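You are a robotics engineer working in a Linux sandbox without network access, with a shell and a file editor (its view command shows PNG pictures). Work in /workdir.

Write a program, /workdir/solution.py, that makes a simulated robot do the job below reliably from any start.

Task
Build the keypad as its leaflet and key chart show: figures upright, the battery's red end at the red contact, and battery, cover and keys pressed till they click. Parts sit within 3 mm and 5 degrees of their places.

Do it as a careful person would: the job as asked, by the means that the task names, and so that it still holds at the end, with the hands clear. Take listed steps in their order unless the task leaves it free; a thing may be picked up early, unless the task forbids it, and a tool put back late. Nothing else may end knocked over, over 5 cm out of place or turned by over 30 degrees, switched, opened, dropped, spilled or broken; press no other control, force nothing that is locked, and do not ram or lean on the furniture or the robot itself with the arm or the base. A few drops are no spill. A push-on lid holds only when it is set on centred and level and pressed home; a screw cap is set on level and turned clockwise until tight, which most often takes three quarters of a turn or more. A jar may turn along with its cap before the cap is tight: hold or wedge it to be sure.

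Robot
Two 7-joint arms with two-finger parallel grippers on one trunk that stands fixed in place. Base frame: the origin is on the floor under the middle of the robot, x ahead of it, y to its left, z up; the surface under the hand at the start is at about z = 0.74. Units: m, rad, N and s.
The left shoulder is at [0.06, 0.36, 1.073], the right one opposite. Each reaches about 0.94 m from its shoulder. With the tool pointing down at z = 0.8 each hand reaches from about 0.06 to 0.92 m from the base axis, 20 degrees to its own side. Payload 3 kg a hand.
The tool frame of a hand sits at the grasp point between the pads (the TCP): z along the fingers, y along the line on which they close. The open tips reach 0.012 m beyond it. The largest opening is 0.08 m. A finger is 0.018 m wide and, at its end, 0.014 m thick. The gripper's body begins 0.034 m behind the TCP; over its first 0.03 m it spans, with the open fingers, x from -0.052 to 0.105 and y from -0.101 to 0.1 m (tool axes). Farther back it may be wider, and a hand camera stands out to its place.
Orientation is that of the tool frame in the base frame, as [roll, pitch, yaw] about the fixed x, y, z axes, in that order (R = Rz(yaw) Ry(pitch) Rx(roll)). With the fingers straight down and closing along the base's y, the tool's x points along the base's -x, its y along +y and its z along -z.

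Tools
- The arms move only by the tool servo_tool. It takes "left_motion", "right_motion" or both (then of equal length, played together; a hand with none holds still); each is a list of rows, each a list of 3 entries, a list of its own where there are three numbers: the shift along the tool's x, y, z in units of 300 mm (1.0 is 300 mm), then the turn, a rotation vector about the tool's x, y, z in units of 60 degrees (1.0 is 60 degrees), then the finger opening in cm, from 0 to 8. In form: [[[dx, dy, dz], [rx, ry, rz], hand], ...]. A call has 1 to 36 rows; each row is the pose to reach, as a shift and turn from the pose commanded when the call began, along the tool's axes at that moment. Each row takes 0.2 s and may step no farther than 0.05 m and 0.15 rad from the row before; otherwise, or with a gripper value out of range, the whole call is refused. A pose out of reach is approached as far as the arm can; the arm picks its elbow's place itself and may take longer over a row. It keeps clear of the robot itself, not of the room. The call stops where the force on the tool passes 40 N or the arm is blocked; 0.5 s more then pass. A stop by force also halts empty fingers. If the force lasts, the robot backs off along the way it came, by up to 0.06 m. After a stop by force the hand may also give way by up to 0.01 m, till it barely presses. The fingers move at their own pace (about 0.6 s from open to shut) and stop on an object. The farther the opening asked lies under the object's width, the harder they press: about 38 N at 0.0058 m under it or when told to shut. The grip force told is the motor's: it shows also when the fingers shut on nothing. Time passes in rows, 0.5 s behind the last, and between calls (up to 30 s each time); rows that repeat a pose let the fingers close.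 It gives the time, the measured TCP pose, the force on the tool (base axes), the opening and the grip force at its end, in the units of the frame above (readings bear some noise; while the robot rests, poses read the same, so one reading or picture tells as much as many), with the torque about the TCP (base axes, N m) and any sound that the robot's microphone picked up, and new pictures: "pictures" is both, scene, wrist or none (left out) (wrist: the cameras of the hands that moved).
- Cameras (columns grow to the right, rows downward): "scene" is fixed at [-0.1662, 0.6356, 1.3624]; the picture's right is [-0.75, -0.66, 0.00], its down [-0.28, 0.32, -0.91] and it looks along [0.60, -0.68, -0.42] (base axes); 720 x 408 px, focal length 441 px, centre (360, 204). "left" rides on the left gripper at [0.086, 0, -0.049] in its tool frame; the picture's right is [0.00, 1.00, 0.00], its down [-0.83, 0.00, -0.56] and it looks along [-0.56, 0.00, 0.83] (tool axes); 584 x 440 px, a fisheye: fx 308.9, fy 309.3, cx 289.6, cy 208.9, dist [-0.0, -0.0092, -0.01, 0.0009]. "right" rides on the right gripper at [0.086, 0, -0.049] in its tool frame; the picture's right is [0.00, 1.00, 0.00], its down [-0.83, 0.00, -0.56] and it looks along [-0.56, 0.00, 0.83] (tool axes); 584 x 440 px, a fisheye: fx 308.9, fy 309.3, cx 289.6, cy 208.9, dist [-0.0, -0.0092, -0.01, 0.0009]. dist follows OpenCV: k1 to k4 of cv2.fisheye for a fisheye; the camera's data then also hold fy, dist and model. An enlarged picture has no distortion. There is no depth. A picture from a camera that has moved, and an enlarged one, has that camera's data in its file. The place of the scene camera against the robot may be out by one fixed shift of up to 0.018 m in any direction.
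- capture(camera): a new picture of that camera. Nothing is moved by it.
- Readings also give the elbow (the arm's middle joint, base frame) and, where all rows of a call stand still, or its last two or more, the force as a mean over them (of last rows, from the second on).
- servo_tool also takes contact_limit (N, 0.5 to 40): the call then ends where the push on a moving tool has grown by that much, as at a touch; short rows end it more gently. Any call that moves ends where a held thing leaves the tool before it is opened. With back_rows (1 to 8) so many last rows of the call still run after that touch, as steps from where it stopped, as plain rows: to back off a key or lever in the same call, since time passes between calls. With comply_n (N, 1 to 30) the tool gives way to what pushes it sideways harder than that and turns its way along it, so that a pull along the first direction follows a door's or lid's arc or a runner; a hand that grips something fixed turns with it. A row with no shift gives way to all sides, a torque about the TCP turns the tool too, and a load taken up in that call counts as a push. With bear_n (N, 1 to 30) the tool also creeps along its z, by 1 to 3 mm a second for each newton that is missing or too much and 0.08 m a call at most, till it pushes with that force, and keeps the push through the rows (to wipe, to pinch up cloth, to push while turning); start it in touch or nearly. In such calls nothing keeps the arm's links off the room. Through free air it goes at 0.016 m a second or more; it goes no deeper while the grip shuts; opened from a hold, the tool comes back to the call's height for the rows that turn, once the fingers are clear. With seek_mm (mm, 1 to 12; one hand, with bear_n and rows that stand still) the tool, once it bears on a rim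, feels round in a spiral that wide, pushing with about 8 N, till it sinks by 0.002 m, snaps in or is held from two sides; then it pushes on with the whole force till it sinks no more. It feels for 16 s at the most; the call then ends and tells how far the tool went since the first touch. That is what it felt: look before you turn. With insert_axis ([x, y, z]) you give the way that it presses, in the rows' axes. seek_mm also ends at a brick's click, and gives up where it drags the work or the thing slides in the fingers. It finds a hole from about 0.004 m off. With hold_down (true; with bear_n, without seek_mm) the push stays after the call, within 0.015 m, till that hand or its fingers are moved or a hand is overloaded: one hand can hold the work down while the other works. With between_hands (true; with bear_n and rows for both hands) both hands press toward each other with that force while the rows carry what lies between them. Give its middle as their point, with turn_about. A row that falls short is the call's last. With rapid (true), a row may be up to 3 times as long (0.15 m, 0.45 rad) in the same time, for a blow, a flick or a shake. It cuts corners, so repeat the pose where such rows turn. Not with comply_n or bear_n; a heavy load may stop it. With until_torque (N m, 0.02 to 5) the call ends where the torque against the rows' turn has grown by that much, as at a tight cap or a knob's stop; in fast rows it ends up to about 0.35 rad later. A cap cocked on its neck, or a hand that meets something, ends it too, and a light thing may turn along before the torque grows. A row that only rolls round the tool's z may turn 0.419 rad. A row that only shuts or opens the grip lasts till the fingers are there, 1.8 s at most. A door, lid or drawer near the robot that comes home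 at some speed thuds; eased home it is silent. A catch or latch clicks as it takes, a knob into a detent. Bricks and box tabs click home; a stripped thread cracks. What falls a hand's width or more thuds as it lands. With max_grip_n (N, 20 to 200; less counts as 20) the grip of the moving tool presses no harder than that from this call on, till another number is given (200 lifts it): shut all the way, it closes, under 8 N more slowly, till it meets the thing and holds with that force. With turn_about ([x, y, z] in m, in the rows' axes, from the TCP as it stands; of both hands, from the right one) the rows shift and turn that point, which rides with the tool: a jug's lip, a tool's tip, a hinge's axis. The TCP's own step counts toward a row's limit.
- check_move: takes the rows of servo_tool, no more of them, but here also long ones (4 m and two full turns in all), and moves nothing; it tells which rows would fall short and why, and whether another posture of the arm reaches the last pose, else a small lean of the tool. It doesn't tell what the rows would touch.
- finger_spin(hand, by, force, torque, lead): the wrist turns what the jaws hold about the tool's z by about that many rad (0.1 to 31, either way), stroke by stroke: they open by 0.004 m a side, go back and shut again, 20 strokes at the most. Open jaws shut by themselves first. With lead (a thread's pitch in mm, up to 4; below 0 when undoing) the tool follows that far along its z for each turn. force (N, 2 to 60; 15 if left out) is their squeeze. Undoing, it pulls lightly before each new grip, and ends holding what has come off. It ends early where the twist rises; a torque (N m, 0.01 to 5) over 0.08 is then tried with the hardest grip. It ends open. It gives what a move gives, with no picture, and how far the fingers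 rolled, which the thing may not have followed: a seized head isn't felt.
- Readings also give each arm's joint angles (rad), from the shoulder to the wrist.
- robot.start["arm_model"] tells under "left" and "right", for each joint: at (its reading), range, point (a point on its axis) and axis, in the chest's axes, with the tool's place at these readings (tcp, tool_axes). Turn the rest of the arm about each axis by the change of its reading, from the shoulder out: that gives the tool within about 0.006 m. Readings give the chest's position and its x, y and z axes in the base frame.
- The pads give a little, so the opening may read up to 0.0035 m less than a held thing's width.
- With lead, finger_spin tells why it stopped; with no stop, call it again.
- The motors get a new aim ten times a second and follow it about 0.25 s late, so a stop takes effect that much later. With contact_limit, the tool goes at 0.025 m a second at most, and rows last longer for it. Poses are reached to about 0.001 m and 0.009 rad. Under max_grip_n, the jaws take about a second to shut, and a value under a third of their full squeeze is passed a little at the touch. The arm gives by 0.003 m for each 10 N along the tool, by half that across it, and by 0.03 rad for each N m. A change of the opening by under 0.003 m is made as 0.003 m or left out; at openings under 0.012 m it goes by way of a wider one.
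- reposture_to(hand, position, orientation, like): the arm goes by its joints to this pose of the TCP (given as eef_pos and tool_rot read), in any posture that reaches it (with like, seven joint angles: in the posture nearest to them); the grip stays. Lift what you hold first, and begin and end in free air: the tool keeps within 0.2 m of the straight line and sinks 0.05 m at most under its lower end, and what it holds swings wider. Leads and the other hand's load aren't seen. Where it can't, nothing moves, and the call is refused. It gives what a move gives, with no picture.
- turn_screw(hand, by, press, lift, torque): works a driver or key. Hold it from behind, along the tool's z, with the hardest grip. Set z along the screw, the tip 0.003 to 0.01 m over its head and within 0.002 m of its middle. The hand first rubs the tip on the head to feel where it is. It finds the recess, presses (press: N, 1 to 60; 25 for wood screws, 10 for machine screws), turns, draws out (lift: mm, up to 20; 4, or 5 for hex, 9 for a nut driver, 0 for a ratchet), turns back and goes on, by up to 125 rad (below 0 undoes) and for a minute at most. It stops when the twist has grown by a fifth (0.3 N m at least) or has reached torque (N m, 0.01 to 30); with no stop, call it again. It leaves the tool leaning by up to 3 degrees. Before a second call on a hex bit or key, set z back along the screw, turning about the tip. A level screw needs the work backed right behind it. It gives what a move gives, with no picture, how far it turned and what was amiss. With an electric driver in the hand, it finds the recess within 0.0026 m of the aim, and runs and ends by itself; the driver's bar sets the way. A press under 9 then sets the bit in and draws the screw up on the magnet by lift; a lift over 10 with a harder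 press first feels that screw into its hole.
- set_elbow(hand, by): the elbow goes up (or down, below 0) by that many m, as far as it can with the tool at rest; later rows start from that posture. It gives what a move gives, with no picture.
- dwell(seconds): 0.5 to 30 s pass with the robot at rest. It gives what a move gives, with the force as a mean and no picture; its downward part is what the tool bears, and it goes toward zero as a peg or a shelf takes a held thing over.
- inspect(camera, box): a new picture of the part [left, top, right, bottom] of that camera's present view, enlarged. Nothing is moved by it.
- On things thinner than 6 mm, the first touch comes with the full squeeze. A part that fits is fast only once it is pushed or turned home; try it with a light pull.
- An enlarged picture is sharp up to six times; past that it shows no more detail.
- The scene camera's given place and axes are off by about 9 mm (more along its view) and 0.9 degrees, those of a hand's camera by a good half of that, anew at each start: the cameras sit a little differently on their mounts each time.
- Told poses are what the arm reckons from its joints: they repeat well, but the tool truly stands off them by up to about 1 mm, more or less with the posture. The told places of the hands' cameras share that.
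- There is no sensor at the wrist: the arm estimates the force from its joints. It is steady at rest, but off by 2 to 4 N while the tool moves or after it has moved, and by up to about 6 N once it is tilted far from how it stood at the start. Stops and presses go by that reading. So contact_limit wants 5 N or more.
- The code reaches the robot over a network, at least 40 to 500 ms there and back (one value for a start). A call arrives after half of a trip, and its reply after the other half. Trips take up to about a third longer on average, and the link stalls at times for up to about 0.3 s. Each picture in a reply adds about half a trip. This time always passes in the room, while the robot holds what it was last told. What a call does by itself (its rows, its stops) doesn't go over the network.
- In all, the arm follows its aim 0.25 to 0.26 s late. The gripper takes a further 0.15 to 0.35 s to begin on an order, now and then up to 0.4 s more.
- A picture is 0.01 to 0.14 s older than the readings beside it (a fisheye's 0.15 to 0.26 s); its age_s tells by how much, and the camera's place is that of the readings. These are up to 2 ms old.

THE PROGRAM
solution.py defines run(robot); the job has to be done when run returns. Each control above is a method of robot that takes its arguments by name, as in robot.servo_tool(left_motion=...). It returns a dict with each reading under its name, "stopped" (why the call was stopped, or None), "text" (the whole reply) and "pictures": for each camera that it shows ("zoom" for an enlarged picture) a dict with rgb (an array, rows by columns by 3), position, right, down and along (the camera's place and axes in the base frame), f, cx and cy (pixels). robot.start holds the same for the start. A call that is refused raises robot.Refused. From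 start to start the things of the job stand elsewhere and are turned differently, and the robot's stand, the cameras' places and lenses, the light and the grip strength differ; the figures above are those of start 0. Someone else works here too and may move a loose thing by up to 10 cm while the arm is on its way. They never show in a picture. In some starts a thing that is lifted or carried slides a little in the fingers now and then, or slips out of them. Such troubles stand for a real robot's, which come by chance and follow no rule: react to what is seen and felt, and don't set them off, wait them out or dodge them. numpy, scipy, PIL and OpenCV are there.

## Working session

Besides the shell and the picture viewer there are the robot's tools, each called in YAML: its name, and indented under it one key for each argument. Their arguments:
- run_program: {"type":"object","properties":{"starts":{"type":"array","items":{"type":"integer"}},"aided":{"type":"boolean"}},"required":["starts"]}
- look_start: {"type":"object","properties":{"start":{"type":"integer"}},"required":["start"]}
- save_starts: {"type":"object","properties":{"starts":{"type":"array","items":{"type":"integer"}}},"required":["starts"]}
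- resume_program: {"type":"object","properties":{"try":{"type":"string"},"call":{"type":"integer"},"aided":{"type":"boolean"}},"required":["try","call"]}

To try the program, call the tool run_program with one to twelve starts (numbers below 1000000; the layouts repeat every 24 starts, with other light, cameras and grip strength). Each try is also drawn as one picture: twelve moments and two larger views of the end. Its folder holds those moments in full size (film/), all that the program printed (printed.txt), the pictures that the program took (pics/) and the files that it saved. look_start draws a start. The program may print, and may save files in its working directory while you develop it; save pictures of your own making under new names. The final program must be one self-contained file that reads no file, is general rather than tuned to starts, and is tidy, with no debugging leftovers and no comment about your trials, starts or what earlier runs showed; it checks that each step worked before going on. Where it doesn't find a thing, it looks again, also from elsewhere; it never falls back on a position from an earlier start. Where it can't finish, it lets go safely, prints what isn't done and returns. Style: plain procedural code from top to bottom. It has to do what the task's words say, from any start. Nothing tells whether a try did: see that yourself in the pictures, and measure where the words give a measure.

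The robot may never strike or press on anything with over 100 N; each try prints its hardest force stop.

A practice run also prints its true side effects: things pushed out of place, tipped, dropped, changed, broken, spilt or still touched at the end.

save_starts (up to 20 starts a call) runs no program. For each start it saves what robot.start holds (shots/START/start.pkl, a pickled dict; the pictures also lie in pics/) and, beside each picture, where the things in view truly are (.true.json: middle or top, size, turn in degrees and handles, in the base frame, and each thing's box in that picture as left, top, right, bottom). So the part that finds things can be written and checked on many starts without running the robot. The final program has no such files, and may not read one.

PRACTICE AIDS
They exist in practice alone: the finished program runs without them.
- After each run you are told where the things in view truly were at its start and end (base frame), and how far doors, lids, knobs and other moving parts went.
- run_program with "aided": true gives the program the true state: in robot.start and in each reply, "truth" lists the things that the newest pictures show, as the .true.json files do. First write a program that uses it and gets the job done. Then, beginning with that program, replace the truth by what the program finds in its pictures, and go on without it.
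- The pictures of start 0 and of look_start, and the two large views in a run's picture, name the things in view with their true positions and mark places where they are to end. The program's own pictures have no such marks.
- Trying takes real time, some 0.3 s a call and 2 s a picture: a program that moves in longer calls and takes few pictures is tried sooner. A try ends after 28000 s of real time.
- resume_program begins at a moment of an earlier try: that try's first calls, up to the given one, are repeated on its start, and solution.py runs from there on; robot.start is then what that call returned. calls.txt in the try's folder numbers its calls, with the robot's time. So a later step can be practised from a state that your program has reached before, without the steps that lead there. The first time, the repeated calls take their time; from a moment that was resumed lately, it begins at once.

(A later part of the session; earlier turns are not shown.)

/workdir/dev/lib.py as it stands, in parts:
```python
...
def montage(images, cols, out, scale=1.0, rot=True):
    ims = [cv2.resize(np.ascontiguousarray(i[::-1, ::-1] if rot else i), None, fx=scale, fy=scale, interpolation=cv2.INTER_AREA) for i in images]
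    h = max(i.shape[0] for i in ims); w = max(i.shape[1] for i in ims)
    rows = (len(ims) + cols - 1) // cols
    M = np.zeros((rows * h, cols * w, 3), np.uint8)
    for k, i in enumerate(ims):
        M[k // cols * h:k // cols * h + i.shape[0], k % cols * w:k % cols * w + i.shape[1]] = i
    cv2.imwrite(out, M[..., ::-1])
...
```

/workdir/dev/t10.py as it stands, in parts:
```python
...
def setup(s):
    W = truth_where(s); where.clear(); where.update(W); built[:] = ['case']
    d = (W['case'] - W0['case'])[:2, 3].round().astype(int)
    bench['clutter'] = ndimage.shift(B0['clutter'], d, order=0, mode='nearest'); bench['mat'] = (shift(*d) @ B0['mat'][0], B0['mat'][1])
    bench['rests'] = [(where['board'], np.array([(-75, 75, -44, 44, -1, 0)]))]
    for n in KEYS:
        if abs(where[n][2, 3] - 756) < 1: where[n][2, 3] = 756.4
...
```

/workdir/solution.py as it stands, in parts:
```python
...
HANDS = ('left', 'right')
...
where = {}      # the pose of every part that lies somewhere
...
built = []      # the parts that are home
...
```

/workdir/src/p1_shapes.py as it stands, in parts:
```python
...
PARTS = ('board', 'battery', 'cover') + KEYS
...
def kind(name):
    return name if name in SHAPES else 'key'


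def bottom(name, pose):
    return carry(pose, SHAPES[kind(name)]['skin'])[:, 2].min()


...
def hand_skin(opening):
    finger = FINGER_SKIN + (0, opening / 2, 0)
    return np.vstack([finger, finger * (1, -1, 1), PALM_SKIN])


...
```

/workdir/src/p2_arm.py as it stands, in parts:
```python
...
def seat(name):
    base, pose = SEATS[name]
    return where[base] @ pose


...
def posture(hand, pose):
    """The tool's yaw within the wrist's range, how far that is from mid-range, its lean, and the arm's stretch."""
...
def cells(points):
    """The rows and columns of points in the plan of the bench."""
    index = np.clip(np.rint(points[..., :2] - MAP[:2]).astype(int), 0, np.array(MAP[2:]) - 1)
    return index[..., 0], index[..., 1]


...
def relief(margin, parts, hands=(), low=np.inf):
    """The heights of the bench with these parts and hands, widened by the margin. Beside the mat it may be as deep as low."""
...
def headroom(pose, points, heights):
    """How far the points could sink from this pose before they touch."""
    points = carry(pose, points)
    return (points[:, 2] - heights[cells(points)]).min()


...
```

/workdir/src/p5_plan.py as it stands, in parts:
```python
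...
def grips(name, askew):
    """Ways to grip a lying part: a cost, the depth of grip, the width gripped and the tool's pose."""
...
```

```bash
cd /workdir && cat src/p4_survey.py
```

```text
# ---------------------------------------------------------------------------- finding the parts

# Colours relative to the mat's: log green, log red over green, log blue over green.
COLOURS = dict(mat=(-0.1, 0, 0), board=(-0.15, -0.57, -0.35), slate=(-0.5, 0.23, 0.19), cream=(0.45, 0.3, 0),
               white=(0.45, 0.29, 0.095), pink=(0, 0.68, 0.16), mint=(0.4, -0.13, -0.06), red=(-0.55, 1.25, 0),
               tan=(0.1, 0.8, -0.55), blue=(-0.1, -0.35, 0.7))
CELL = 2
GRID = np.dstack(np.meshgrid(MAP[0] + np.arange(0, MAP[2], CELL), MAP[1] + np.arange(0, MAP[3], CELL), indexing='ij'))


def tones(view):
    logs = np.log(cv2.GaussianBlur(view['rgb'].astype(np.float32), (0, 0), 1) + 2)
    return np.dstack([logs[..., 1], logs[..., 0] - logs[..., 1], logs[..., 2] - logs[..., 1]])


def coloured(view, *colours):
    """The pixels that are of one of these colours."""
    if 'colours' not in view:
        relative = (tones(view) - tint[view['hand']]).astype(np.float32)
        view['colours'] = np.argmin([norm((relative - tone) * (0.2, 1, 1), axis=2) for tone in COLOURS.values()], axis=0)
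    return np.isin(view['colours'], [list(COLOURS).index(colour) for colour in colours])


def covered(view, things):
    """The pixels that these things take up."""
    mask, blend = np.zeros(view['rgb'].shape[:2], np.uint8), np.linspace(0, 0.5, 6)[:, None, None, None]
    for pose, boxes in things:
        for box in boxes:
            ends = carry(inv(camera(view)) @ pose, corners(box))
            points = (ends * blend + ends[:, None] * (1 - blend)).reshape(-1, 3)
            if points[:, 2].max() > 10:
                cv2.fillConvexPoly(mask, cv2.convexHull(np.int32(pixels(view, points[points[:, 2] > 10]))), 1)
    return cv2.dilate(mask, disc(3)) > 0


def flatten(view, image, z):
    """An image of the view laid out on the plan at this height; zero where the view does not reach."""
    lens = np.float32(inv(camera(view)) @ shift(z=z))
    places = np.float32(pixels(view, np.float32(GRID) @ lens[:3, :2].T + lens[:3, 3]))
    return cv2.remap(np.float32(image), places, None, cv2.INTER_LINEAR)


def share(views, masks, z):
    """For each cell of the plan, the share of the views onto it in which it lies in the mask."""
    hits = sum(flatten(view, mask & view['open'], z) for view, mask in zip(views, masks))
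    return hits / np.maximum(sum(flatten(view, view['open'], z) for view in views), 2)


def leave_out(views, names):
    """Marks in each view what neither the hands nor these parts take up."""
    for view in views:
        view['open'] = ~covered(view, view['hands'] + [(where[name], SHAPES[kind(name)]['boxes']) for name in names])


def survey(swing):
    """Wide views of the bench from both hands."""
    views = []
    for hand in HANDS:
        jaws[hand], target = 80, np.array([740, 200 * SIDE[hand], bench['level']])
        for yaw in (1.3, 0, -1.5, -2.8):
            look_from([hand], target, 420, (yaw + swing) * SIDE[hand])
            views.append(zoom(hand, carry(shift(*target), corners((-400, 400, -400, 400, 0, 0)))))
        if hand not in tint:
            learn_camera(hand, views[-4:])
    return views


def learn_camera(hand, views):
    """A first measure of the camera's mount, from the fingers, and the mat's colour as this camera shows it."""
    guesses = [shift(*step) for step in product((0, -5, 5, -10, 10, -15, 15), repeat=3)]
    still = [dict(view, tool=np.eye(4), hands=[(shift(z=-500), np.zeros((1, 6)))]) for view in views]
    pose, _ = best_fit(still, finger_shape(views[0]['opening']), guesses, np.repeat([20, 0.002], 3), list(where))
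    mount[hand] = inv(pose) @ mount[hand]
    middle = (abs(GRID - (720, 0)) < (150, 250)).all(axis=2)
    samples = np.vstack([flatten(view, tones(view), bench['level'])[middle] for view in views])
    samples = samples[samples[:, 0] > 2]
    tone = np.median(samples[samples[:, 1] < np.median(samples[:, 1])], axis=0)
    for _ in range(3):
        tone = np.median(samples[norm((samples - tone)[:, 1:], axis=1) < 0.08], axis=0)
    tint[hand] = tone


def rough_pose(views, name):
    """Where a big part is, as the best rectangle of its colours. Its ends may be mixed up."""
    colours, rest, face = dict(case=(['cream', 'white'], 0, 22), board=(['board'], 10, 2), cover=(['slate'], 0, 9))[name]
    if name in built[1:]:
        colours, rest = colours + ['cream', 'white', 'pink', 'mint'], SEATS[name][1][2, 3]
    plan = share(views, [coloured(view, *colours) for view in views], bench['level'] + rest + face)
    plan = cv2.resize(plan, None, fx=0.5, fy=0.5, interpolation=cv2.INTER_AREA)
    around, yaws, scores = 2 * CELL * np.dstack(np.mgrid[-30:31, -30:31]), np.arange(-18, 18) * PI / 36, []
    for yaw in yaws:
        outside = (abs(around @ turn(z=yaw)[:2, :2]) - SHAPES[name]['bounds'][1:4:2]).max(axis=2)
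        inner, rim = outside < 0, (outside > 4) & (outside < 20)
        scores.append(cv2.filter2D(plan, -1, inner / inner.sum() - rim / rim.sum()))
    k, i, j = np.unravel_index(np.argmax(scores), np.shape(scores))
    return shift(*GRID[2 * i, 2 * j] + 1, bench['level'] + rest) @ turn(z=yaws[k])


def map_bench(views):
    """Outlines the mat, and gives heights to all else that is not a known part: wide things are taken to be tall."""
    level = bench['level']
    leave_out(views, where)
    labels, _ = ndimage.label(share(views, [coloured(view, 'mat') for view in views], level) > 0.6)
    sizes = np.bincount(labels.ravel())
    middle, size, angle = cv2.minAreaRect(np.float32(GRID[(labels > 0) & (sizes[labels] > 1000)]))
    pose = shift(*middle, level) @ turn(z=np.radians(angle))
    bench['mat'] = pose, np.array([[-size[0] / 2, size[0] / 2, -size[1] / 2, size[1] / 2, -1, 0]])
    on_mat = (abs((GRID - middle) @ pose[:2, :2]) < np.array(size) / 2).all(axis=2)
    front, behind = GRID[..., 0] < GRID[on_mat][:, 0].min(), GRID[..., 0] > GRID[on_mat][:, 0].max() - 10
    other = np.where(on_mat, share(views, [~coloured(view, 'mat') for view in views], level + 1) - 0.1,
                     share(views, [~coloured(view, 'cream', 'mat') for view in views], level - 2)) * ~front
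    things = np.uint8((other > 0.45) | behind)
    core = np.maximum.accumulate(cv2.morphologyEx(things, cv2.MORPH_OPEN, disc(32 / CELL)))
    beside = cv2.dilate(core, disc(25 / CELL)) > 0
    wide = cv2.morphologyEx(core | things & beside, cv2.MORPH_OPEN, disc(14 / CELL))
    depth = CELL * ndimage.distance_transform_edt(cv2.morphologyEx(wide, cv2.MORPH_CLOSE, disc(25 / CELL)))
    heights = np.select([depth > 0, beside & ~on_mat, ndimage.binary_opening(other > 0.7, np.ones((2, 2)))],
                        [np.minimum(45 + 1.5 * depth, 300), 42, 4], -level)
    bench['clutter'] = np.kron(level + heights, np.ones((CELL, CELL))).astype(np.float32)
    bench['zone'] = (heights < 40) & (ndimage.distance_transform_edt(~on_mat) < 120 / CELL) & ~front


def peaks(plan, least):
    """The places of a plan's key-sized blots, the clearest first."""
    plan = cv2.GaussianBlur(plan, (0, 0), 5 / CELL) - cv2.GaussianBlur(plan, (0, 0), 14 / CELL)
    tops = (plan > least) & (plan == cv2.dilate(plan, disc(8 / CELL))) & bench['zone']
    return list(GRID[tops][np.argsort(-plan[tops])])


def find_spots(views):
    """Where keys may lie, by their colours on the mat and by their shading beside it, and where the battery's red end may."""
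    leave_out(views, [name for name in where if name in built or name in BIG])
    pose, box = bench['mat']
    masks = []
    for view in views:
        shade, light = np.uint8(40 * tones(view)[..., 0]), coloured(view, 'cream', 'white')
        beside = (cv2.erode(np.uint8(light), disc(3)) > 0) & ~covered(view, [(pose, box + (-2, 2, -2, 2, -9, 0))])
        marked = np.uint8(beside & (cv2.absdiff(shade, cv2.medianBlur(shade, 31)) > 3))
        masks.append(coloured(view, 'pink', 'mint') | light & covered(view, [(pose, box + (8, -8, 8, -8, 0, 0))])
                     | (cv2.morphologyEx(marked, cv2.MORPH_CLOSE, disc(5)) > 0))
    return (peaks(share(views, masks, bench['level'] + 8), 0.12),
            peaks(share(views, [coloured(view, 'red') for view in views], bench['level'] + 6), 0.1))


def read_figure(views, pose):
    """The figure on a key, the key's pose by it, and how well it matches."""
    x, y = 0.65 * np.mgrid[11.5:-12:-1, 11.5:-12:-1]
    best = (0, None, pose)
    for view, flip in product(views, [np.eye(4), turn(x=PI), turn(y=PI), turn(z=PI)]):
        if unit(carry(inv(pose @ flip), camera(view)[:3, 3]))[2] < 0.3:
            continue
        places = pixels(view, carry(inv(camera(view)) @ pose @ flip, np.dstack([x, y, 7.37 + 0 * x])))
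        face = sample(blurred(view, 1), places).mean(axis=2)
        ink = cv2.GaussianBlur(cv2.morphologyEx(face, cv2.MORPH_BLACKHAT, disc(3)), (0, 0), 0.6)
        for name, dots in FIGURES.items():
            figure = np.unpackbits(np.frombuffer(bytes.fromhex(dots), np.uint8)).reshape(24, 16)
            figure = cv2.GaussianBlur(np.pad(np.float32(figure), ((0, 0), (4, 4))), (0, 0), 0.7)
            match = unit(ink.ravel() - ink.mean()) @ unit(figure.ravel() - figure.mean())
            best = max(best, (match, name, pose @ flip), key=lambda option: option[0])
    return best[1:] if best[0] > 0.78 else (None, pose)


def close_view(spot, size, yaw, hands=HANDS):
    hand = look_from(hands, spot, 165, yaw, names=['?'])
    return zoom(hand, carry(shift(*spot), corners((-size, size, -size, size, 0, 0))))


def examine_key(spot):
    """Measures and reads a key near a spot: in one view if it stands upright on the mat, else from all round."""
    form, yaws = SHAPES['key'], np.arange(8) * PI / 8
    views = [close_view(spot, 28, None)]
    pose, _ = best_fit(views, form, scattered(shift(*spot), 4, yaws), KNOWN, ['?'])
    pose, score = best_fit(views, form, [pose], LOOSE, ['?'], reach=7)
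    name, pose = read_figure(views, pose)
    if name and score > 0.7 and pose[2, 2] > 0.995 and abs(pose[2, 3] - 7.4 - bench['level']) < 2:
        return name, pose
    sides = [np.eye(4), turn(x=PI / 2), turn(y=PI / 2)]
    guesses = [guess for side in sides for guess in scattered(shift(*spot) @ side, 6, yaws, 2)]
    pose, score = best_fit(views, form, guesses, LOOSE, ['?'])
    if score < 0.4:
        return None, None
    eye, yaw = camera(views[0])[:3, 3], posture(views[0]['hand'], views[0]['tool'])[0]
    places = [eye + (pose[:3, 3] - eye) * (z - eye[2]) / (pose[2, 3] - eye[2]) for z in spot[2] + np.array([-7, -2, 3])]
    attitudes = [turn(z=yaw) @ side for side in sides for yaw in yaws]
    attitudes += [turn(*vector) for vector in Rotation.random(120, random_state=0).as_rotvec()]
    for swing in (2.1, -2.1, 1, -1, 3.1):
        views.append(close_view(pose[:3, 3], 28, yaw + swing, [views[0]['hand']]))
        if len(views) > 2:
            guesses = [shift(*place) @ attitude for place in places for attitude in attitudes] if len(views) < 4 else [pose]
            pose, score = best_fit(views, form, guesses, LOOSE, ['?'])
            name, pose = read_figure(views, pose)
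            if name or score < 0.4:
                break
    if not name and pose[2, 2] > 0:
        pose = pose @ turn(x=PI)
    return (name, pose) if score > SURE['key'] else (None, None)


def levelled(pose):
    """The battery's pose, rolled so that its x is level."""
    across = unit(np.cross(pose[:3, 1], (0, 0, 1)))
    return np.vstack([np.c_[across, pose[:3, 1], np.cross(across, pose[:3, 1]), pose[:3, 3]], (0, 0, 0, 1)])


def red_end_shows(views, pose):
    """Whether the battery is red at the end where this pose has it red, and not at the other."""
    ends = np.dstack(np.broadcast_arrays(0, np.array([[-20, -16, -12], [12, 16, 20]]), 0))
    red = sum(sample(np.float32(coloured(view, 'red')), pixels(view, carry(inv(camera(view)) @ pose, ends))).mean(axis=1)
              for view in views)
    return red[0] - red[1] > 0.3


def examine_battery(spot):
    """Measures the battery from two sides of its red end."""
    views = [close_view(spot, 55, None)]
    views.append(close_view(spot, 55, posture(views[0]['hand'], views[0]['tool'])[0] + 1.4, [views[0]['hand']]))
    guesses = [shift(*spot) @ turn(z=yaw) @ shift(z=z) @ turn(x=tilt) @ shift(y=16)
               for yaw in np.arange(32) * PI / 16 for z, tilt in ((0, 0), (-8, 0), (-8, 0.2), (3, -0.2))]
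    pose, score = best_fit(views, SHAPES['battery'], guesses, LOOSE, ['battery'])
    return levelled(pose) if score > SURE['battery'] and red_end_shows(views, pose) else None


def locate_big(name):
    """Measures a big part from close by, whichever way round it lies."""
    hand = look_from(HANDS, where[name][:3, 3], 240, 0, names=list(where))
    if not measure(zoom(hand, outline(name, 15)), name, LOOSE, scattered(where[name], 5, (0, PI), 2)):
        raise Trouble(f'the {name} is not to be seen')


def take_stock():
    """Looks over the whole bench and brings all poses up to date."""
    link['surveys'] += 1
    views = survey(0.35 * ((link['surveys'] % 3) - 1))
    big = [name for name in built if name in BIG][-1:] + [name for name in BIG if name not in built]
    for k, name in enumerate(big):
        leave_out(views, big[:k])
        pose = rough_pose(views, name)
        if name not in where or not any(near(where[name], pose @ turn(z=yaw), 12, 0.15) for yaw in (0, PI)):
            note_pose(name, pose)
    map_bench(views)
    for hand in HANDS:
        if hand not in link['calibrated']:
            calibrate(hand, max(big[1:], key=lambda name: SIDE[hand] * where[name][1, 3]))
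    for name in big:
        locate_big(name)
    bench['level'] = where['case'][2, 3]
    if 'board' in big[1:] and not bench['rests']:
        bench['rests'] = [(where['board'], np.array([(-75, 75, -44, 44, -1, 0)]))]
    map_bench(views)
    keys, reds = find_spots(views)
    for name in [name for name in where if name not in built and name not in BIG]:
        mark, spots = carry(where[name], (0, -16 * (name == 'battery'), 0))[:2], reds if name == 'battery' else keys
        if not any(norm(spot - mark) < 6 for spot in spots):
            del where[name]
    for spot in reds[:4]:
        if 'battery' not in where and (pose := examine_battery(np.r_[spot, bench['level'] + 7])) is not None:
            where['battery'] = pose
    for spot in keys[:24]:
        known = [pose[:2, 3] for name, pose in where.items() if kind(name) == 'key']
        if len(known) < len(KEYS) and all(norm(spot - place) > 14 for place in known + reds[:1]):
            name, pose = examine_key(np.r_[spot, bench['level'] + 7.4])
            if pose is not None and all(norm(pose[:2, 3] - place) > 10 for place in known):
                where[name if name and name not in built else f'unread key at {spot}'] = pose
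    map_bench(views)
```

```bash
cd /workdir && cat src/p5_plan.py src/p6_work.py
```

```text
# -------------------------------------------------------------------------------- choosing a grip

LEANS = (0, 0.15, -0.15, 0.3, -0.3, 0.45, -0.45, 0.6, -0.6, 0.75, -0.75, 0.88, -0.88)
CLEARANCES = ((5, 4, 0), (3.5, 2.5, 0.6), (2.2, 1, 1.5))    # between pad and part, between hand and all else, and a cost
LET_GO = dict(board=1, battery=0, cover=1.5, key=6.8)       # how high over its seat a part may be let go


def facing(closing, lean):
    """The tool turned to close along this direction, pointing down but for a lean about it."""
    down = unit(closing[2] * closing - (0, 0, 1))
    pose = np.eye(4)
    pose[:3, :3] = np.c_[np.cross(closing, down), closing, down]
    return pose @ turn(y=lean)


def tip_at(point, attitude):
    """The tool in this attitude with the lowest edge of its fingertips on the point."""
    edge = np.array([-8 * np.clip(20 * attitude[2, 0], -1, 1), 0, TIP])
    return shift(*point - attitude[:3, :3] @ edge) @ attitude


def grips(name, askew):
    """Ways to grip a lying part: a cost, the depth of grip, the width gripped and the tool's pose."""
    pose = where[name]
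    for box, axes, depths, cost in SHAPES[kind(name)]['handles']:
        points, upward = carry(pose, corners(box)), abs(pose[2, :3]).argmax()
        middle, half = points.mean(axis=0), np.ptp(corners(box), axis=0)[upward] / 2
        ways = [(pose[:3, 'xyz'.index(axis)], 0) for axis in axes]
        ways += [(turn(z=yaw)[:3, 0], 2.5) for yaw in np.arange(12 * askew) * PI / 12]
        for (way, extra), sign, lean, (rank, depth) in product(ways, (1, -1), LEANS, enumerate(depths)):
            if abs(way[2]) < 0.36:
                attitude = facing(sign * way, lean)
                tip = middle + 8 * attitude[:3, 2] * (1, 1, 0) + (0, 0, half - depth + 9 * abs(attitude[2, 0]))
                tip -= way * ((tip - middle) @ way)
                yield (cost + extra + abs(lean) + 2 * abs(way[2]) + 0.15 * rank, depth, np.ptp(points @ way),
                       shift(*tip - TIP * attitude[:3, 2]) @ attitude)


def holds(name, price, askew=False):
    """The grips that a hand can take without touching anything, cheapest first, with the price of what follows added.

    Each is a cost, the hand, the tool's pose in the part's frame, the width gripped and the opening to come with.
    """
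    options = []
    for (cost, depth, width, pose), hand in product(grips(name, askew), HANDS):
        cost += strain(hand, pose) + 0.2 * (tool(hand)[0, 3] < tool(OTHER[hand])[0, 3])
        if cost < np.inf:
            options.append((cost + price(hand, inv(where[name]) @ pose, depth), hand, pose, width))
    reliefs = {margin: relief(margin, where, low=bottom(name, where[name])) for _, margin, _ in CLEARANCES}
    tries = sorted(product(options, CLEARANCES), key=lambda pair: pair[0][0] + pair[1][2])
    for (cost, hand, pose, width), (gap, margin, extra) in tries:
        if cost < np.inf and width + 2 * gap < 80 and headroom(pose, hand_skin(width + 2 * gap), reliefs[margin]) > 1.8:
            yield cost + extra, hand, inv(where[name]) @ pose, width, width + 2 * gap


def room_at_seat(name, grip, width, heights):
    """How much lower than it must the hand could still go when it lets the part go onto its seat."""
    points = np.vstack([hand_skin(width), hand_skin(width + 5)])
    return headroom(shift(z=LET_GO[kind(name)]) @ seat(name) @ grip, points, heights)


def all_but(name):
    return {other: pose for other, pose in where.items() if other != name}


def plan_direct(name):
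    """A hold with which a hand can take the part straight to its seat, or None."""
    def price(hand, grip, _):
        pose = seat(name) @ grip
        eye = (pose @ mount[hand])[2, 3] - pose[2, 3]
        return strain(hand, pose) + (0 if name in BIG else max(0, 40 - eye) / 25 if eye > 5 else np.inf)

    if kind(name) == 'key' and where[name][2, 2] < 0.98:
        return None
    heights = relief(2, all_but(name))
    return next((hold for hold in holds(name, price) if room_at_seat(name, *hold[2:4], heights) > 0.9), None)


def fallen(name, pose):
    """The pose in which a part comes to rest on the mat when it is let go like this, and the angle that it tips by."""
    axis = abs(pose[2, :3]).argmax() if kind(name) == 'key' else 2
    up = pose[:3, axis] * (np.sign(pose[2, axis]) if kind(name) == 'key' else 1)
    angle = np.arccos(np.clip(up[2], -1, 1))
    pose = nudged(pose, np.r_[0, 0, 0, angle * unit(np.cross(up, (0, 0, 1)))])
    return shift(z=bench['level'] - bottom(name, pose)) @ pose, angle


def free_places(name):
    """Places on the mat with room for the part, best where both hands reach and the fingers have room too."""
    ground = relief(0, all_but(name), low=0)[::CELL, ::CELL]
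    room = CELL * ndimage.distance_transform_edt(abs(ground - bench['level']) < 2)[::8, ::8]
    spare, places = room - SHAPES[kind(name)]['bounds'][1:4:2].min(), GRID[::8, ::8]
    cost = norm(places - (650, 0), axis=2) / 150 - np.minimum(spare, 50) / 15
    return places[spare > 10][np.argsort(cost[spare > 10])[:40]]


def plan_aside(name, options):
    """Of these holds, one to put the part down with, as upright as may be, and the tool's pose for that; or None."""
    turns = []
    for hold, lean in product(options, np.arange(-12, 13) * 0.075):
        attitude = facing(np.array([0, 1.0, 0]), lean)
        part = attitude @ inv(hold[2])
        rest, angle = fallen(name, part)
        part = shift(*-part[:2, 3], bench['level'] + 1 - bottom(name, part)) @ part
        if angle < (0.6 if kind(name) == 'key' else 0.2) and carry(part @ hold[2], hand_skin(hold[4]))[:, 2].min() > bench['level'] + 2:
            turns.append((hold[0] + 6 * (1 - rest[2, 2]) + 3 * angle, hold, part))
    heights, places, before, checks = relief(5, all_but(name)), free_places(name), where.get(name), 0
    for _, hold, part in sorted(turns, key=lambda option: option[0])[:60]:
        _, hand, grip, _, width = hold
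        for place, yaw in product(places, sorted(np.arange(-6, 6) * PI / 6, key=abs)):
            goal = shift(*place) @ turn(z=yaw) @ part
            if (strain(hand, goal @ grip) < 0.5 and headroom(goal, SHAPES[kind(name)]['skin'], heights) > 0
                    and headroom(goal @ grip, hand_skin(width), heights) > 1.8):
                if before is None or name not in PARTS or fallen(name, goal)[0][2, 2] < 0.9 or checks > 25:
                    return hold, goal @ grip
                where[name], checks = fallen(name, goal)[0], checks + 1
                direct, where[name] = plan_direct(name), before
                if direct:
                    return hold, goal @ grip
    return None


def plan_press(name, point):
    """A hand and a pose with its shut fingertips on this point of a part."""
    options, heights = [], relief(2, where)
    for hand, yaw, lean in product(HANDS, np.arange(4) * PI / 2, LEANS):
        pose = tip_at(carry(where[name], point), facing((seat(name) @ turn(z=yaw))[:3, 1], lean))
        swing = abs(posture(hand, pose)[0] - posture(hand, tool(hand))[0])
        cost = 3 * abs(lean) + strain(hand, pose) + 0.1 * swing + 0.5 * (tool(hand)[0, 3] < tool(OTHER[hand])[0, 3])
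        if cost < np.inf and headroom(pose, hand_skin(0), heights) > -3:
            options.append((cost, hand, pose))
    if not options:
        raise Trouble(f'no hand can press on {name}')
    return min(options, key=lambda option: option[0])[1:]


# ------------------------------------------------------------------------------ handling the parts

AIM_FROM = dict(board=9, battery=14, cover=10, key=13)      # how high over its seat a part is lined up
PRESS_ON = dict(battery=[(0, 0, 7)], cover=[(-7, 0, 20), (24, 0, 20), (-38, 0, 20)], key=[(0, 0, 7.4)])


def look_again(hand, name):
    """Measures a lying part from where the hand is, and makes sure that it is that part, that way round."""
    view = zoom(hand, outline(name, 9))
    if not measure(view, name, KNOWN):
        raise Trouble(f'{name} is not where it was')
    if name == 'battery':
        where[name] = levelled(where[name])
    if name in KEYS:
        figure, where[name] = read_figure([view], where[name])
        if figure not in (name, None):
            del where[name]
            raise Trouble(f'{figure} lies where {name} was')


def pick(name, hold):
    """Takes the part up. Tells False, with nothing touched, if it lies otherwise than the hold was planned for."""
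    _, hand, grip, width, jaws[hand] = hold
    planned = where[name]
    park(OTHER[hand])
    travel(hand, hover(hand, planned @ grip))
    look_again(hand, name)
    if not near(planned, where[name], 3, 0.1):
        return False
    goal = where[name] @ grip
    settle(hand, hover(hand, goal))
    if not feel(hand, goal, step=8):
        raise Trouble(f'the fingers met something on their way to {name}')
    settle(hand, goal)
    set_jaws(hand, 0)
    if not 0.65 * width < opening(hand) < width + 4:
        set_jaws(hand, hold[4])
        raise Trouble(f'the fingers did not shut on {name}')
    held[hand] = name, inv(where.pop(name)) @ tool(hand)
    lift(hand)
    return True


def let_go(hand, width):
    name = held[hand][0]
    where[name] = lying()[name]
    del held[hand]
    set_jaws(hand, width)
    lift(hand)


def put_down(hand, goal, width):
    """Sets the hand's load on the mat and measures it there."""
    name = held[hand][0]
    travel(hand, hover(hand, goal))
    feel(hand, goal, step=8)
    let_go(hand, width)
    where[name] = fallen(name, where[name])[0]
    if kind(name) == 'key':
        figure, pose = examine_key(where.pop(name)[:3, 3])
        if pose is None:
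            raise Trouble(f'{name} is not where it was put down')
        where[figure or name] = pose


def set_aside(name):
    """Moves a part to where it is easier to take, turning it toward upright; or, if it is hemmed in, a neighbour."""
    loose = sorted(set(where) - set(built), key=lambda other: norm(where[other][:2, 3] - where[name][:2, 3]))
    for other in loose[:4]:
        options = list(islice(holds(other, lambda hand, grip, depth: 3 - depth / 4, kind(other) == 'key'), 150))
        plan = plan_aside(other, options)
        if plan:
            hold, goal = plan
            if pick(other, hold):
                put_down(hold[1], goal, hold[4])
            return
    raise Trouble(f'no way to grip {name}')


def watch(eye, hand):
    """Measures the hand's load and what it is to sit on in one picture. Gives how far sideways it is from its seat."""
    name, grip = held[hand]
    base, form = SEATS[name][0], SHAPES[kind(name)]
    around = outline(base) if name in BIG else carry(seat(name), corners((-45, 45, -45, 45, -8, 0)))
    view = zoom(eye, np.vstack([outline(name), around]))
    slides = [shift(x, 0, z) @ turn(y=y) for x, z, y in product((0, -3, 3, -6, 6), (0, -3, 3, 6), (0, -0.2, 0.2, -0.4, 0.4))]
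    for steps in (slides[:1], slides):
        guesses = [tool(hand) @ shift(z=8) @ step @ shift(z=-8) @ inv(grip) for step in steps]
        pose, score = best_fit([view], form, guesses, IN_HAND * (1 if eye == hand else 2), [name], tool(hand), 12)
        if score > 0.7:
            break
    if score < SURE[kind(name)]:
        raise Trouble(f'{name} is not to be seen in the hand')
    held[hand] = name, inv(levelled(pose) if name == 'battery' else pose) @ tool(hand)
    if not measure(view, base, KNOWN):
        raise Trouble(f'the {base} is not where it was')
    points = corners(form['bounds']) * (1, 1, 0)
    return norm((carry(lying()[name], points) - carry(seat(name), points))[:, :2], axis=1).max()


def line_up(eye, hand, width):
    """Brings the hand's load just over its seat."""
    name = held[hand][0]
    for _ in range(6):
        error = watch(eye, hand)
        goal = shift(z=AIM_FROM[kind(name)]) @ seat(name) @ held[hand][1]
        if strain(hand, goal) == np.inf or room_at_seat(name, held[hand][1], width, relief(1, where)) < -0.5:
            raise Trouble(f'{name} has slid too far in the fingers')
        if error < (1 if name in BIG else 0.6) and abs(goal - tool(hand))[2, 3] < 3:
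            return
        if tool(hand)[2, 3] > goal[2, 3] + 3:
            settle(hand, at_height(goal, tool(hand)[2, 3]))
            if not feel(hand, goal):
                raise Trouble(f'{name} met something over its seat')
        settle(hand, goal)
    if error > 2:
        raise Trouble(f'{name} cannot be lined up')


def place(hand, width):
    """Lowers the hand's load onto its seat and lets go."""
    name, grip = held[hand]
    travel(hand, hover(hand, seat(name) @ grip))
    eye = hand
    if name in BIG:
        jaws[OTHER[hand]] = 80
        eye = look_from([OTHER[hand]], seat(name)[:3, 3], 300, SIDE[hand], names=list(lying()))
    for _ in range(3):
        line_up(eye, hand, width)
        room = room_at_seat(name, held[hand][1], width, relief(1, where))
        lowest = -6 if name == 'battery' else max(0.5, LET_GO[kind(name)] - max(0, room - 0.9))
        feel(hand, shift(z=lowest) @ seat(name) @ held[hand][1], 18 if name == 'battery' else 9, step=2)
        if lying()[name][2, 3] - seat(name)[2, 3] < LET_GO[kind(name)] + 1.3:
            return let_go(hand, width + 5)
        move(hand, shift(z=AIM_FROM[kind(name)]) @ seat(name) @ held[hand][1], step=5)
    raise Trouble(f'{name} does not go onto its seat')


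def look_at_seat(name, hand):
    """Measures a part that was let go over its seat, and what it sits on."""
    base = SEATS[name][0]
    if name in BIG:
        hand = look_from([hand], seat(name)[:3, 3], 240, 0, names=list(where))
    view = zoom(hand, outline(base) if name in BIG else carry(seat(name), corners((-40, 40, -40, 40, -8, 15))))
    guesses = [shift(z=z) @ seat(name) @ turn(*tilt) for z in (0, 3, 6, 9) for tilt in 0.1 * np.vstack([np.eye(3), -np.eye(3), [0] * 3])]
    where[name] = seat(name)
    if not (measure(view, base, KNOWN) and measure(view, name, LOOSE, guesses)):
        del where[name]
        raise Trouble(f'{name} is not to be seen on its seat')
    if name == 'battery':
        where[name] = levelled(where[name])
    if name in KEYS:
        where[name] = read_figure([view], where[name])[1]


def on_seat(name, height):
    """Whether a part lies square over its seat, no higher than this."""
    points = corners(SHAPES[kind(name)]['bounds']) * (1, 1, 0)
    off = carry(where[name], points) - carry(seat(name), points)
    return norm(off[:, :2], axis=1).max() < 2.5 and off[:, 2].max() < height


def press(name, point, force):
    hand, pose = plan_press(name, point)
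    jaws[hand] = 0
    park(OTHER[hand])
    travel(hand, hover(hand, pose))
    feel(hand, shift(z=-force - 5) @ pose, force, step=3)
    lift(hand)
    look_at_seat(name, hand)


def work_on(name, clicks):
    """Takes one step toward getting a part home. Clicks is the count of clicks heard before this part."""
    if name not in where:
        unread = [other for other in where if other not in PARTS + BIG]
        if not unread or name not in KEYS:
            raise Trouble(f'{name} has not been found')
        return set_aside(unread[0])
    if not on_seat(name, LET_GO[kind(name)] + 1.5):
        hold = plan_direct(name)
        if hold is None:
            return set_aside(name)
        if not pick(name, hold):
            return
        place(hold[1], hold[3])
        look_at_seat(name, hold[1])
    for force, point in zip((28 if name == 'cover' else 20, 32, 36), 3 * PRESS_ON.get(kind(name), [])):
        if link['clicks'] == clicks and on_seat(name, 9):
            press(name, point, force)
    if on_seat(name, 2.2 if link['clicks'] > clicks or name == 'board' else 0.8):
        built.append(name)
        where[name] = where[name] if name in BIG else seat(name)


def free_hands():
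    """Puts down what the hands hold, and raises them."""
    call('dwell', seconds=1)
    for hand in HANDS:
        if hand in held and opening(hand) < 9:
            del held[hand]
        if hand in held:
            name, grip = held[hand]
            if OTHER[hand] not in held:
                park(OTHER[hand])
            plan = plan_aside(name, [(0, hand, grip, opening(hand), opening(hand) + 8)])
            put_down(hand, plan[1] if plan else shift(z=-150) @ tool(hand), opening(hand) + 8)
        lift(hand)


def begin(robot):
    start = robot.start
    link.update(robot=robot, readings=start, lens=start['pictures'], chest=1000 * np.array(start['chest position']),
                clicks=0, surveys=0, calibrated=[])
    for hand in HANDS:
        picture = start['pictures'][hand]
        lens = shift(*1000 * np.array(picture['position']))
        lens[:3, :3] = Rotation.from_matrix(np.c_[picture['right'], picture['down'], picture['along']]).as_matrix()
        mount[hand], jaws[hand] = inv(tool(hand)) @ lens, 80
    bench.update(level=745, mat=(shift(z=745), np.zeros((1, 6))), rests=[], clutter=np.zeros(MAP[2:], np.float32))
    built.append('case')


def run(robot):
    begin(robot)
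    unsure = True
    for name in PARTS:
        clicks = link['clicks']
        for _ in range(14):
            try:
                if unsure:
                    free_hands()
                    take_stock()
                    unsure = False
                work_on(name, clicks)
            except Trouble as trouble:
                print(f'Looking again: {trouble}.')
                unsure = True
            if name in built:
                break
        if name not in built and name not in KEYS:
            break
    for step in (free_hands, free_hands, lambda: park('left'), lambda: park('right')):
        try:
            step()
        except Trouble as trouble:
            print(f'While clearing the hands: {trouble}.')
    missing = [name for name in PARTS if name not in built]
    print('Not fitted: ' + ', '.join(missing) if missing else 'The keypad is built.')
```

```bash
cd /workdir && cat dev/lib.py dev/hookbase.py dev/hook1.py dev/t10.py dev/t7.py; ls runs; ls shots/0 shots/0/pics
```

```text
import sys, pickle, glob, time
src = ''.join(open(f).read() for f in sorted(glob.glob('/workdir/src/p*.py')))
exec(src)
def load(path):
    D = pickle.load(open(path, 'rb'))
    mount.update(D['mount'])
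    return D
def montage(images, cols, out, scale=1.0, rot=True):
    ims = [cv2.resize(np.ascontiguousarray(i[::-1, ::-1] if rot else i), None, fx=scale, fy=scale, interpolation=cv2.INTER_AREA) for i in images]
    h = max(i.shape[0] for i in ims); w = max(i.shape[1] for i in ims)
    rows = (len(ims) + cols - 1) // cols
    M = np.zeros((rows * h, cols * w, 3), np.uint8)
    for k, i in enumerate(ims):
        M[k // cols * h:k // cols * h + i.shape[0], k % cols * w:k % cols * w + i.shape[1]] = i
    cv2.imwrite(out, M[..., ::-1])
def overlay(view, form, pose, img=None, col=(255, 0, 0), screens=None, reach=1):
    img = view['rgb'].copy() if img is None else img
    pts, planes, w = trace(view, form, pose, reach, screens)
    if len(pts):
        px = pixels(view, carry(inv(camera(view)) @ pose, pts))
        for p in px:
            cv2.circle(img, (int(round(p[0] * 8)), int(round(p[1] * 8))), 8, col, -1, cv2.LINE_AA, 3)
    return img
import json
TN = {'circuit board':'board','battery cell':'battery','keypad cover':'cover','keypad case':'case'}
TN.update({w+' key cap':k for w,k in zip('zero one two three four five six seven eight nine clear total'.split(),'0123456789C=')})
def truth_of(s):
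    T = {}
    for f in glob.glob(f'/workdir/shots/{s}/pics/*.true.json'):
        j = json.load(open(f))
        for t in (j if isinstance(j, list) else j['things']): T[t['name']] = t
    return T
def truth_pose(t):
    n = TN[t['name']]; c = 1000 * np.array(t['centre'])
    if n in ('board', 'cover', 'case'): c[2] = 1000 * t['foot_top_z'][0]
    return shift(*c) @ turn(z=np.radians(t['yaw'] + 90))
def truth_where(s):
    W = {TN[n]: truth_pose(t) for n, t in truth_of(s).items() if n in TN}
    W['case'] = shift(W['board'][0, 3] - 76, W['board'][1, 3] - 170, 749)
    return W


# ======== dev hook
import pickle, time
VIEWS = []
_zoom = zoom
def zoom(hand, points):
    v = _zoom(hand, points)
    VIEWS.append(v); v['n'] = len(VIEWS) - 1
    return v
def dump(name='views.pkl', **more):
    pickle.dump(dict(views=[{k: (x if k != 'blurred' else {}) for k, x in v.items() if k != 'classes'} for v in VIEWS], mount=mount, where=where, **more), open(name, 'wb'))
def begin(robot):
    start = robot.start
    link.update(robot=robot, readings=start, clicks=0, chest=1000 * np.array(start['chest position']), lens={h: start['pictures'][h] for h in HANDS})
    for hand in HANDS:
        picture = start['pictures'][hand]
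        pose = shift(*1000 * np.array(picture['position']))
        pose[:3, :3] = Rotation.from_matrix(np.c_[picture['right'], picture['down'], picture['along']]).as_matrix()
        mount[hand], jaws[hand] = inv(tool(hand)) @ pose, 80
    bench.update(level=749, mat=np.ones(MAP[2:], bool), clutter=np.zeros(MAP[2:], np.float32), rests=[])

TN = {'circuit board':'board','battery cell':'battery','keypad cover':'cover','keypad case':'case'}
TN.update({w+' key cap':k for w,k in zip('zero one two three four five six seven eight nine clear total'.split(),'0123456789C=')})
def truth_pose(t):
    n = TN[t['name']]; c = 1000 * np.array(t['centre'])
    if n in ('board', 'cover', 'case'): c[2] = 1000 * t['foot_top_z'][0]
    return shift(*c) @ turn(z=np.radians(t['yaw'] + 90))

def run(robot):
    t0 = time.time()
    begin(robot)
    first = dict(mount)
    T = {TN[t['name']]: t for t in robot.start['truth'] if t['name'] in TN}
    W = {n: truth_pose(t) for n, t in T.items()}
    W['case'] = shift(W['board'][0, 3] - 76, W['board'][1, 3] - 170, 749)
    for hand in HANDS:
        target = np.array([730, 200 * SIDE[hand], 749])
        for yaw in (1.4, 0, -1.5, -3):
            look_from([hand], target, 420, yaw * SIDE[hand])
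            zoom(hand, carry(shift(*target), corners((-400, 400, -400, 400, 0, 0))))
    where.update(W)
    cx = int(W['case'][0, 3] + 207 - MAP[0]); cy = int(W['case'][1, 3] - MAP[1])
    bench['clutter'][cx:] = 749 + 45 + 1.5 * np.minimum(np.arange(MAP[2] - cx), 170)[:, None]
    bench['clutter'][:, cy + 335:] = np.maximum(bench['clutter'][:, cy + 335:], 860)
    for hand, name in (('left', 'board'), ('right', 'cover')):
        print(hand, calibrate(hand, name))
    for hand in HANDS: jaws[hand] = 80
    for n in sorted(('battery',) + KEYS, key=lambda n: W[n][1, 3]):
        odd = T[n]['tilt'] > 5 or abs(W[n][2, 3] - 756) > 1.5
        for yaw in ((0, 1.5, 3, -1.5) if odd or n == 'battery' else (None,)):
            try:
                hand = look_from(HANDS, W[n][:3, 3], 170, yaw, subject=(carry(shift(*W[n][:3, 3]), corners((-9, 9, -9, 9, 0, 8))), [n]))
            except Trouble as e:
                print(n, e); continue
            zoom(hand, carry(shift(*W[n][:3, 3]), corners((-35, 35, -35, 35, 0, 0) if n == 'battery' else (-22, 22, -22, 22, 0, 0))))['name'] = n
    print(time.time() - t0)
    dump(first=first, truth=T)
# offline planning over all layouts with a made-up clutter map
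exec(open('/workdir/dev/lib.py').read())
np.set_printoptions(precision=2, suppress=True, linewidth=200)
D = load('/workdir/runs/016_start21/views.pkl'); W0 = truth_where(21); views = D['views'][:8]
link.update(chest=np.array([0, 0, 1073.1]))
TOOL = {h: shift(430, 440 * SIDE[h], 1060) @ DOWN for h in HANDS}
tool = lambda h: TOOL[h]; opening = lambda h: 80
bench.update(level=749, rests=[]); where.update(W0)
for hand in HANDS: learn_camera(hand, [v for v in views if v['hand'] == hand])
mount.update(D['mount']); map_bench(views); B0 = dict(bench)
def setup(s):
    W = truth_where(s); where.clear(); where.update(W); built[:] = ['case']
    d = (W['case'] - W0['case'])[:2, 3].round().astype(int)
    bench['clutter'] = ndimage.shift(B0['clutter'], d, order=0, mode='nearest'); bench['mat'] = (shift(*d) @ B0['mat'][0], B0['mat'][1])
    bench['rests'] = [(where['board'], np.array([(-75, 75, -44, 44, -1, 0)]))]
    for n in KEYS:
        if abs(where[n][2, 3] - 756) < 1: where[n][2, 3] = 756.4
def desc(hold, name):
    c, hand, grip, w, o = hold; P = where[name] @ grip
    return f"{name}:{hand[0]}{c:.1f}"
def play(s):
    out = []
    for name in PARTS:
        for k in range(4):
            t0 = time.time(); hold = plan_direct(name)
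            if hold: out.append(desc(hold, name)); break
            options = list(islice(holds(name, lambda hand, grip, depth: 3 - depth / 4, kind(name) == 'key'), 150))
            plan = plan_aside(name, options)
            if not plan: out.append(f'{name}:STUCK({len(options)})'); break
            out.append('>' + desc(plan[0], name) + f'({time.time() - t0:.0f}s)')
            where[name] = fallen(name, plan[1] @ inv(plan[0][2]))[0]
        where[name] = seat(name)
        if name != 'board':
            try: plan_press(name, PRESS_ON[kind(name)][0])
            except Trouble: out.append('NOPRESS')
        built.append(name)
    print(s, ' '.join(out), flush=True)
if __name__ == '__main__':
    for s in map(int, sys.argv[1:]):
        setup(s); play(s)
exec(open('/workdir/dev/lib.py').read())
np.set_printoptions(precision=2, suppress=True, linewidth=200)
lying = lambda: where
ims = []
for s in (1, 4, 15, 20, 21, 9):
    bench.update(level=749, rests=[]); where.clear(); built[:] = ['case']
    D = load(f'/workdir/runs/016_start{s}/views.pkl'); W = truth_where(s); views = D['views'][:8]
    t0 = time.time()
    for hand in HANDS: learn_camera(hand, [v for v in views if v['hand'] == hand])
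    if s != 9: mount.update(D['mount'])
    for k, name in enumerate(BIG):
        leave_out(views, BIG[:k]); p = rough_pose(views, name); where[name] = W[name]
        print(name, (p[:2, 3] - W[name][:2, 3]), end=' ')
    map_bench(views); t1 = time.time()
    keys, reds = find_spots(views)
    print('\n', s, 'mat', bench['mat'][0][:2, 3] - W['case'][:2, 3], bench['mat'][1], len(keys), len(reds), t1 - t0, time.time() - t1)
    print('   key errs', np.array([min(norm(k - W[n][:2, 3]) for k in keys) for n in KEYS]), 'ranks', [int(np.argmin([norm(k - W[n][:2, 3]) for k in keys])) for n in KEYS], 'red', [int(norm(r - carry(W['battery'], (0, -16, 0))[:2])) for r in reds])
    where.update(W); map_bench(views)
    H = relief(0, where, low=740)
    im = cv2.applyColorMap(np.uint8(np.clip(np.sqrt(np.maximum(H - 740, 0)) * 15, 0, 255)), cv2.COLORMAP_TURBO)[..., ::-1].copy()
    for k in keys: cv2.circle(im, (int(k[1] - MAP[1]), int(k[0] - MAP[0])), 16, (255, 255, 255), 2)
    for k in reds: cv2.circle(im, (int(k[1] - MAP[1]), int(k[0] - MAP[0])), 16, (255, 0, 0), 2)
    ims.append(im[100:850])
    for v in D['views']:
        n = v.get('name')
        if n in KEYS and not (s == 9 and v['hand'] == 'left') and D['truth'][n]['tilt'] < 5:
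            pose, sc = best_fit([v], SHAPES['key'], scattered(shift(*W[n][:3, 3] + (2, -2, 0)), 4, np.arange(8) * PI / 8), LOOSE, [n])
            name, pose = read_figure([v], pose)
            if name != n or not near(pose, W[n], 2.5, 0.1) or sc < 0.75: print('   BAD', n, name, sc, offset(W[n], pose))
montage(ims, 2, '/workdir/dev/m.png', 0.6)
002_start1
004_start0
005_start0
006_start0
007_start0
008_start0
009_start0
010_start0
011_start0
012_start0
013_start0
014_start0
015_start0
015_start1
015_start20
016_start1
016_start15
016_start20
016_start21
016_start4
016_start9
shots/0:
pics
start.pkl

shots/0/pics:
000_left.json
000_left.png
000_left.true.json
000_right.json
000_right.png
000_right.true.json
000_scene.json
000_scene.png
000_scene.true.json
```

View /workdir/start0/pics/000_scene.png

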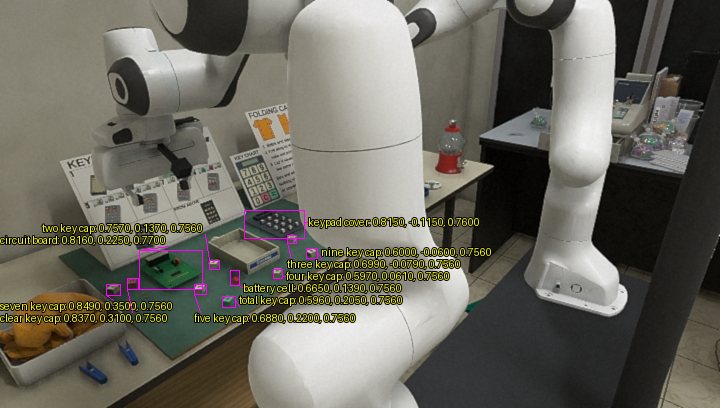

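```bash
cd /workdir && cat > dev/t11.py <<'EOF'
__name__ = 'x'
exec(open('/workdir/dev/t10.py').read())
cases = [(0,'1'),(1,'3'),(2,'8'),(2,'='),(3,'battery'),(5,'0'),(6,'cover'),(7,'battery'),(9,'C'),(12,'3'),(15,'2'),(15,'0'),(17,'2'),(18,'5'),(18,'3'),(19,'9'),(20,'battery'),(21,'battery')]
ims = []
for s, name in cases:
    setup(s)
    for n in PARTS[:PARTS.index(name)]:
        where[n] = seat(n); built.append(n)
    P = where[name]
    best = []
    reliefs = relief(1, where, low=bottom(name, where[name]))
    for (cost, depth, width, pose), hand in product(grips(name, kind(name)=='key'), HANDS):
        st = posture(hand, pose)
        best.append((headroom(pose, hand_skin(width + 4.4), reliefs), st[3], abs(st[1]), cost))
    best = np.array(best)
    ok = (best[:,1] < 716) & (best[:,2] < 2.8)
    print(s, name, P[:3,3], 'rel', P[:2,3]-where['case'][:2,3], 'yaw', round(np.degrees(np.arctan2(P[1,0],P[0,0]))), 'best headroom reachable', best[ok,0].max() if ok.any() else None, 'any', best[:,0].max(), 'min stretch of clear', best[best[:,0]>1.8,1].min() if (best[:,0]>1.8).any() else None)
    H = relief(0, where, low=740)
    im = cv2.applyColorMap(np.uint8(np.clip(np.sqrt(np.maximum(H - 740, 0)) * 15, 0, 255)), cv2.COLORMAP_TURBO)[..., ::-1].copy()
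    i, j = cells(P[:3,3]); cv2.circle(im, (int(j), int(i)), 25, (255,255,255), 1)
    im = im[max(0,i-150):i+150, j-150:j+150]
    im = np.ascontiguousarray(im[::-1, ::-1]); cv2.putText(im, f'{s} {name}', (5, 20), 0, 0.6, (255,255,255), 2)
    ims.append(im)
montage(ims, 6, '/workdir/dev/m.png', 1, rot=False)
EOF
python3 dev/t11.py
```

```text
0 1 [861.   62.  756.4] rel [121.   7.] yaw 32 best headroom reachable -10.739754596160878 any 10.269999999999982 min stretch of clear 744.1428874818979
1 3 [921.  207.  756.4] rel [131.  52.] yaw 7 best headroom reachable -10.06598946661859 any 10.269999999999982 min stretch of clear 739.2296867506515
2 8 [ 895.  -131.   756.4] rel [155.  14.] yaw 144 best headroom reachable -0.21957376940110862 any 9.669999999946413 min stretch of clear 758.9762646679008
2 = [807.  165.  756.4] rel [ 67. 310.] yaw 74 best headroom reachable -27.297196900084487 any -22.481133453221673 min stretch of clear None
3 battery [826. 355. 756.] rel [ 86. 300.] yaw 125 best headroom reachable -44.92120802214811 any -38.0 min stretch of clear None
5 0 [866.  -84.  756.4] rel [126. -39.] yaw -129 best headroom reachable -0.8068491957969854 any 10.269999999999982 min stretch of clear 716.9654771489867
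6 cover [863. -33. 749.] rel [  73. -188.] yaw 68 best headroom reachable -1.8390174935394725 any 3.0000000000001137 min stretch of clear 699.038177112437
7 battery [899. 299. 756.] rel [159. 244.] yaw -67 best headroom reachable 0.8706976372019426 any 0.8706976372019426 min stretch of clear None
9 C [867.  451.  756.4] rel [127. 296.] yaw 138 best headroom reachable -19.85930236279819 any 10.269999999999982 min stretch of clear 735.357082200783
12 3 [890.  -62.  756.4] rel [150. -67.] yaw -39 best headroom reachable 1.139191621219311 any 10.269999999999982 min stretch of clear 726.6983499986793
15 2 [875.  443.  756.4] rel [135. 288.] yaw 99 best headroom reachable -11.145824496212981 any 10.269999999999982 min stretch of clear 737.2876648276504
15 0 [876.  143.  756.4] rel [136. -12.] yaw -72 best headroom reachable -0.21957376940110862 any 10.269999999999982 min stretch of clear 724.7749666781602
17 2 [891.   58.  756.4] rel [151.   3.] yaw 82 best headroom reachable -10.06598946661859 any 10.269999999999868 min stretch of clear 749.3692394465792
18 5 [913.  301.  756.4] rel [173. 246.] yaw 159 best headroom reachable -1.8990114398150126 any -1.8990114398150126 min stretch of clear None
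18 3 [877.   56.  756.4] rel [137.   1.] yaw -139 best headroom reachable -11.460783964718189 any 10.269999999999982 min stretch of clear 737.0366482118493
19 9 [894.   81.  756.4] rel [154. -24.] yaw 22 best headroom reachable -10.06598946661859 any 10.269999999999982 min stretch of clear 748.3683658196007
20 battery [865. -86. 756.] rel [125.  59.] yaw -25 best headroom reachable -10.232767861589195 any 4.0 min stretch of clear 768.9754753941088
21 battery [816. 289. 756.] rel [ 76. 284.] yaw 49 best headroom reachable -26.438916816527012 any -11.41582449621285 min stretch of clear None
```

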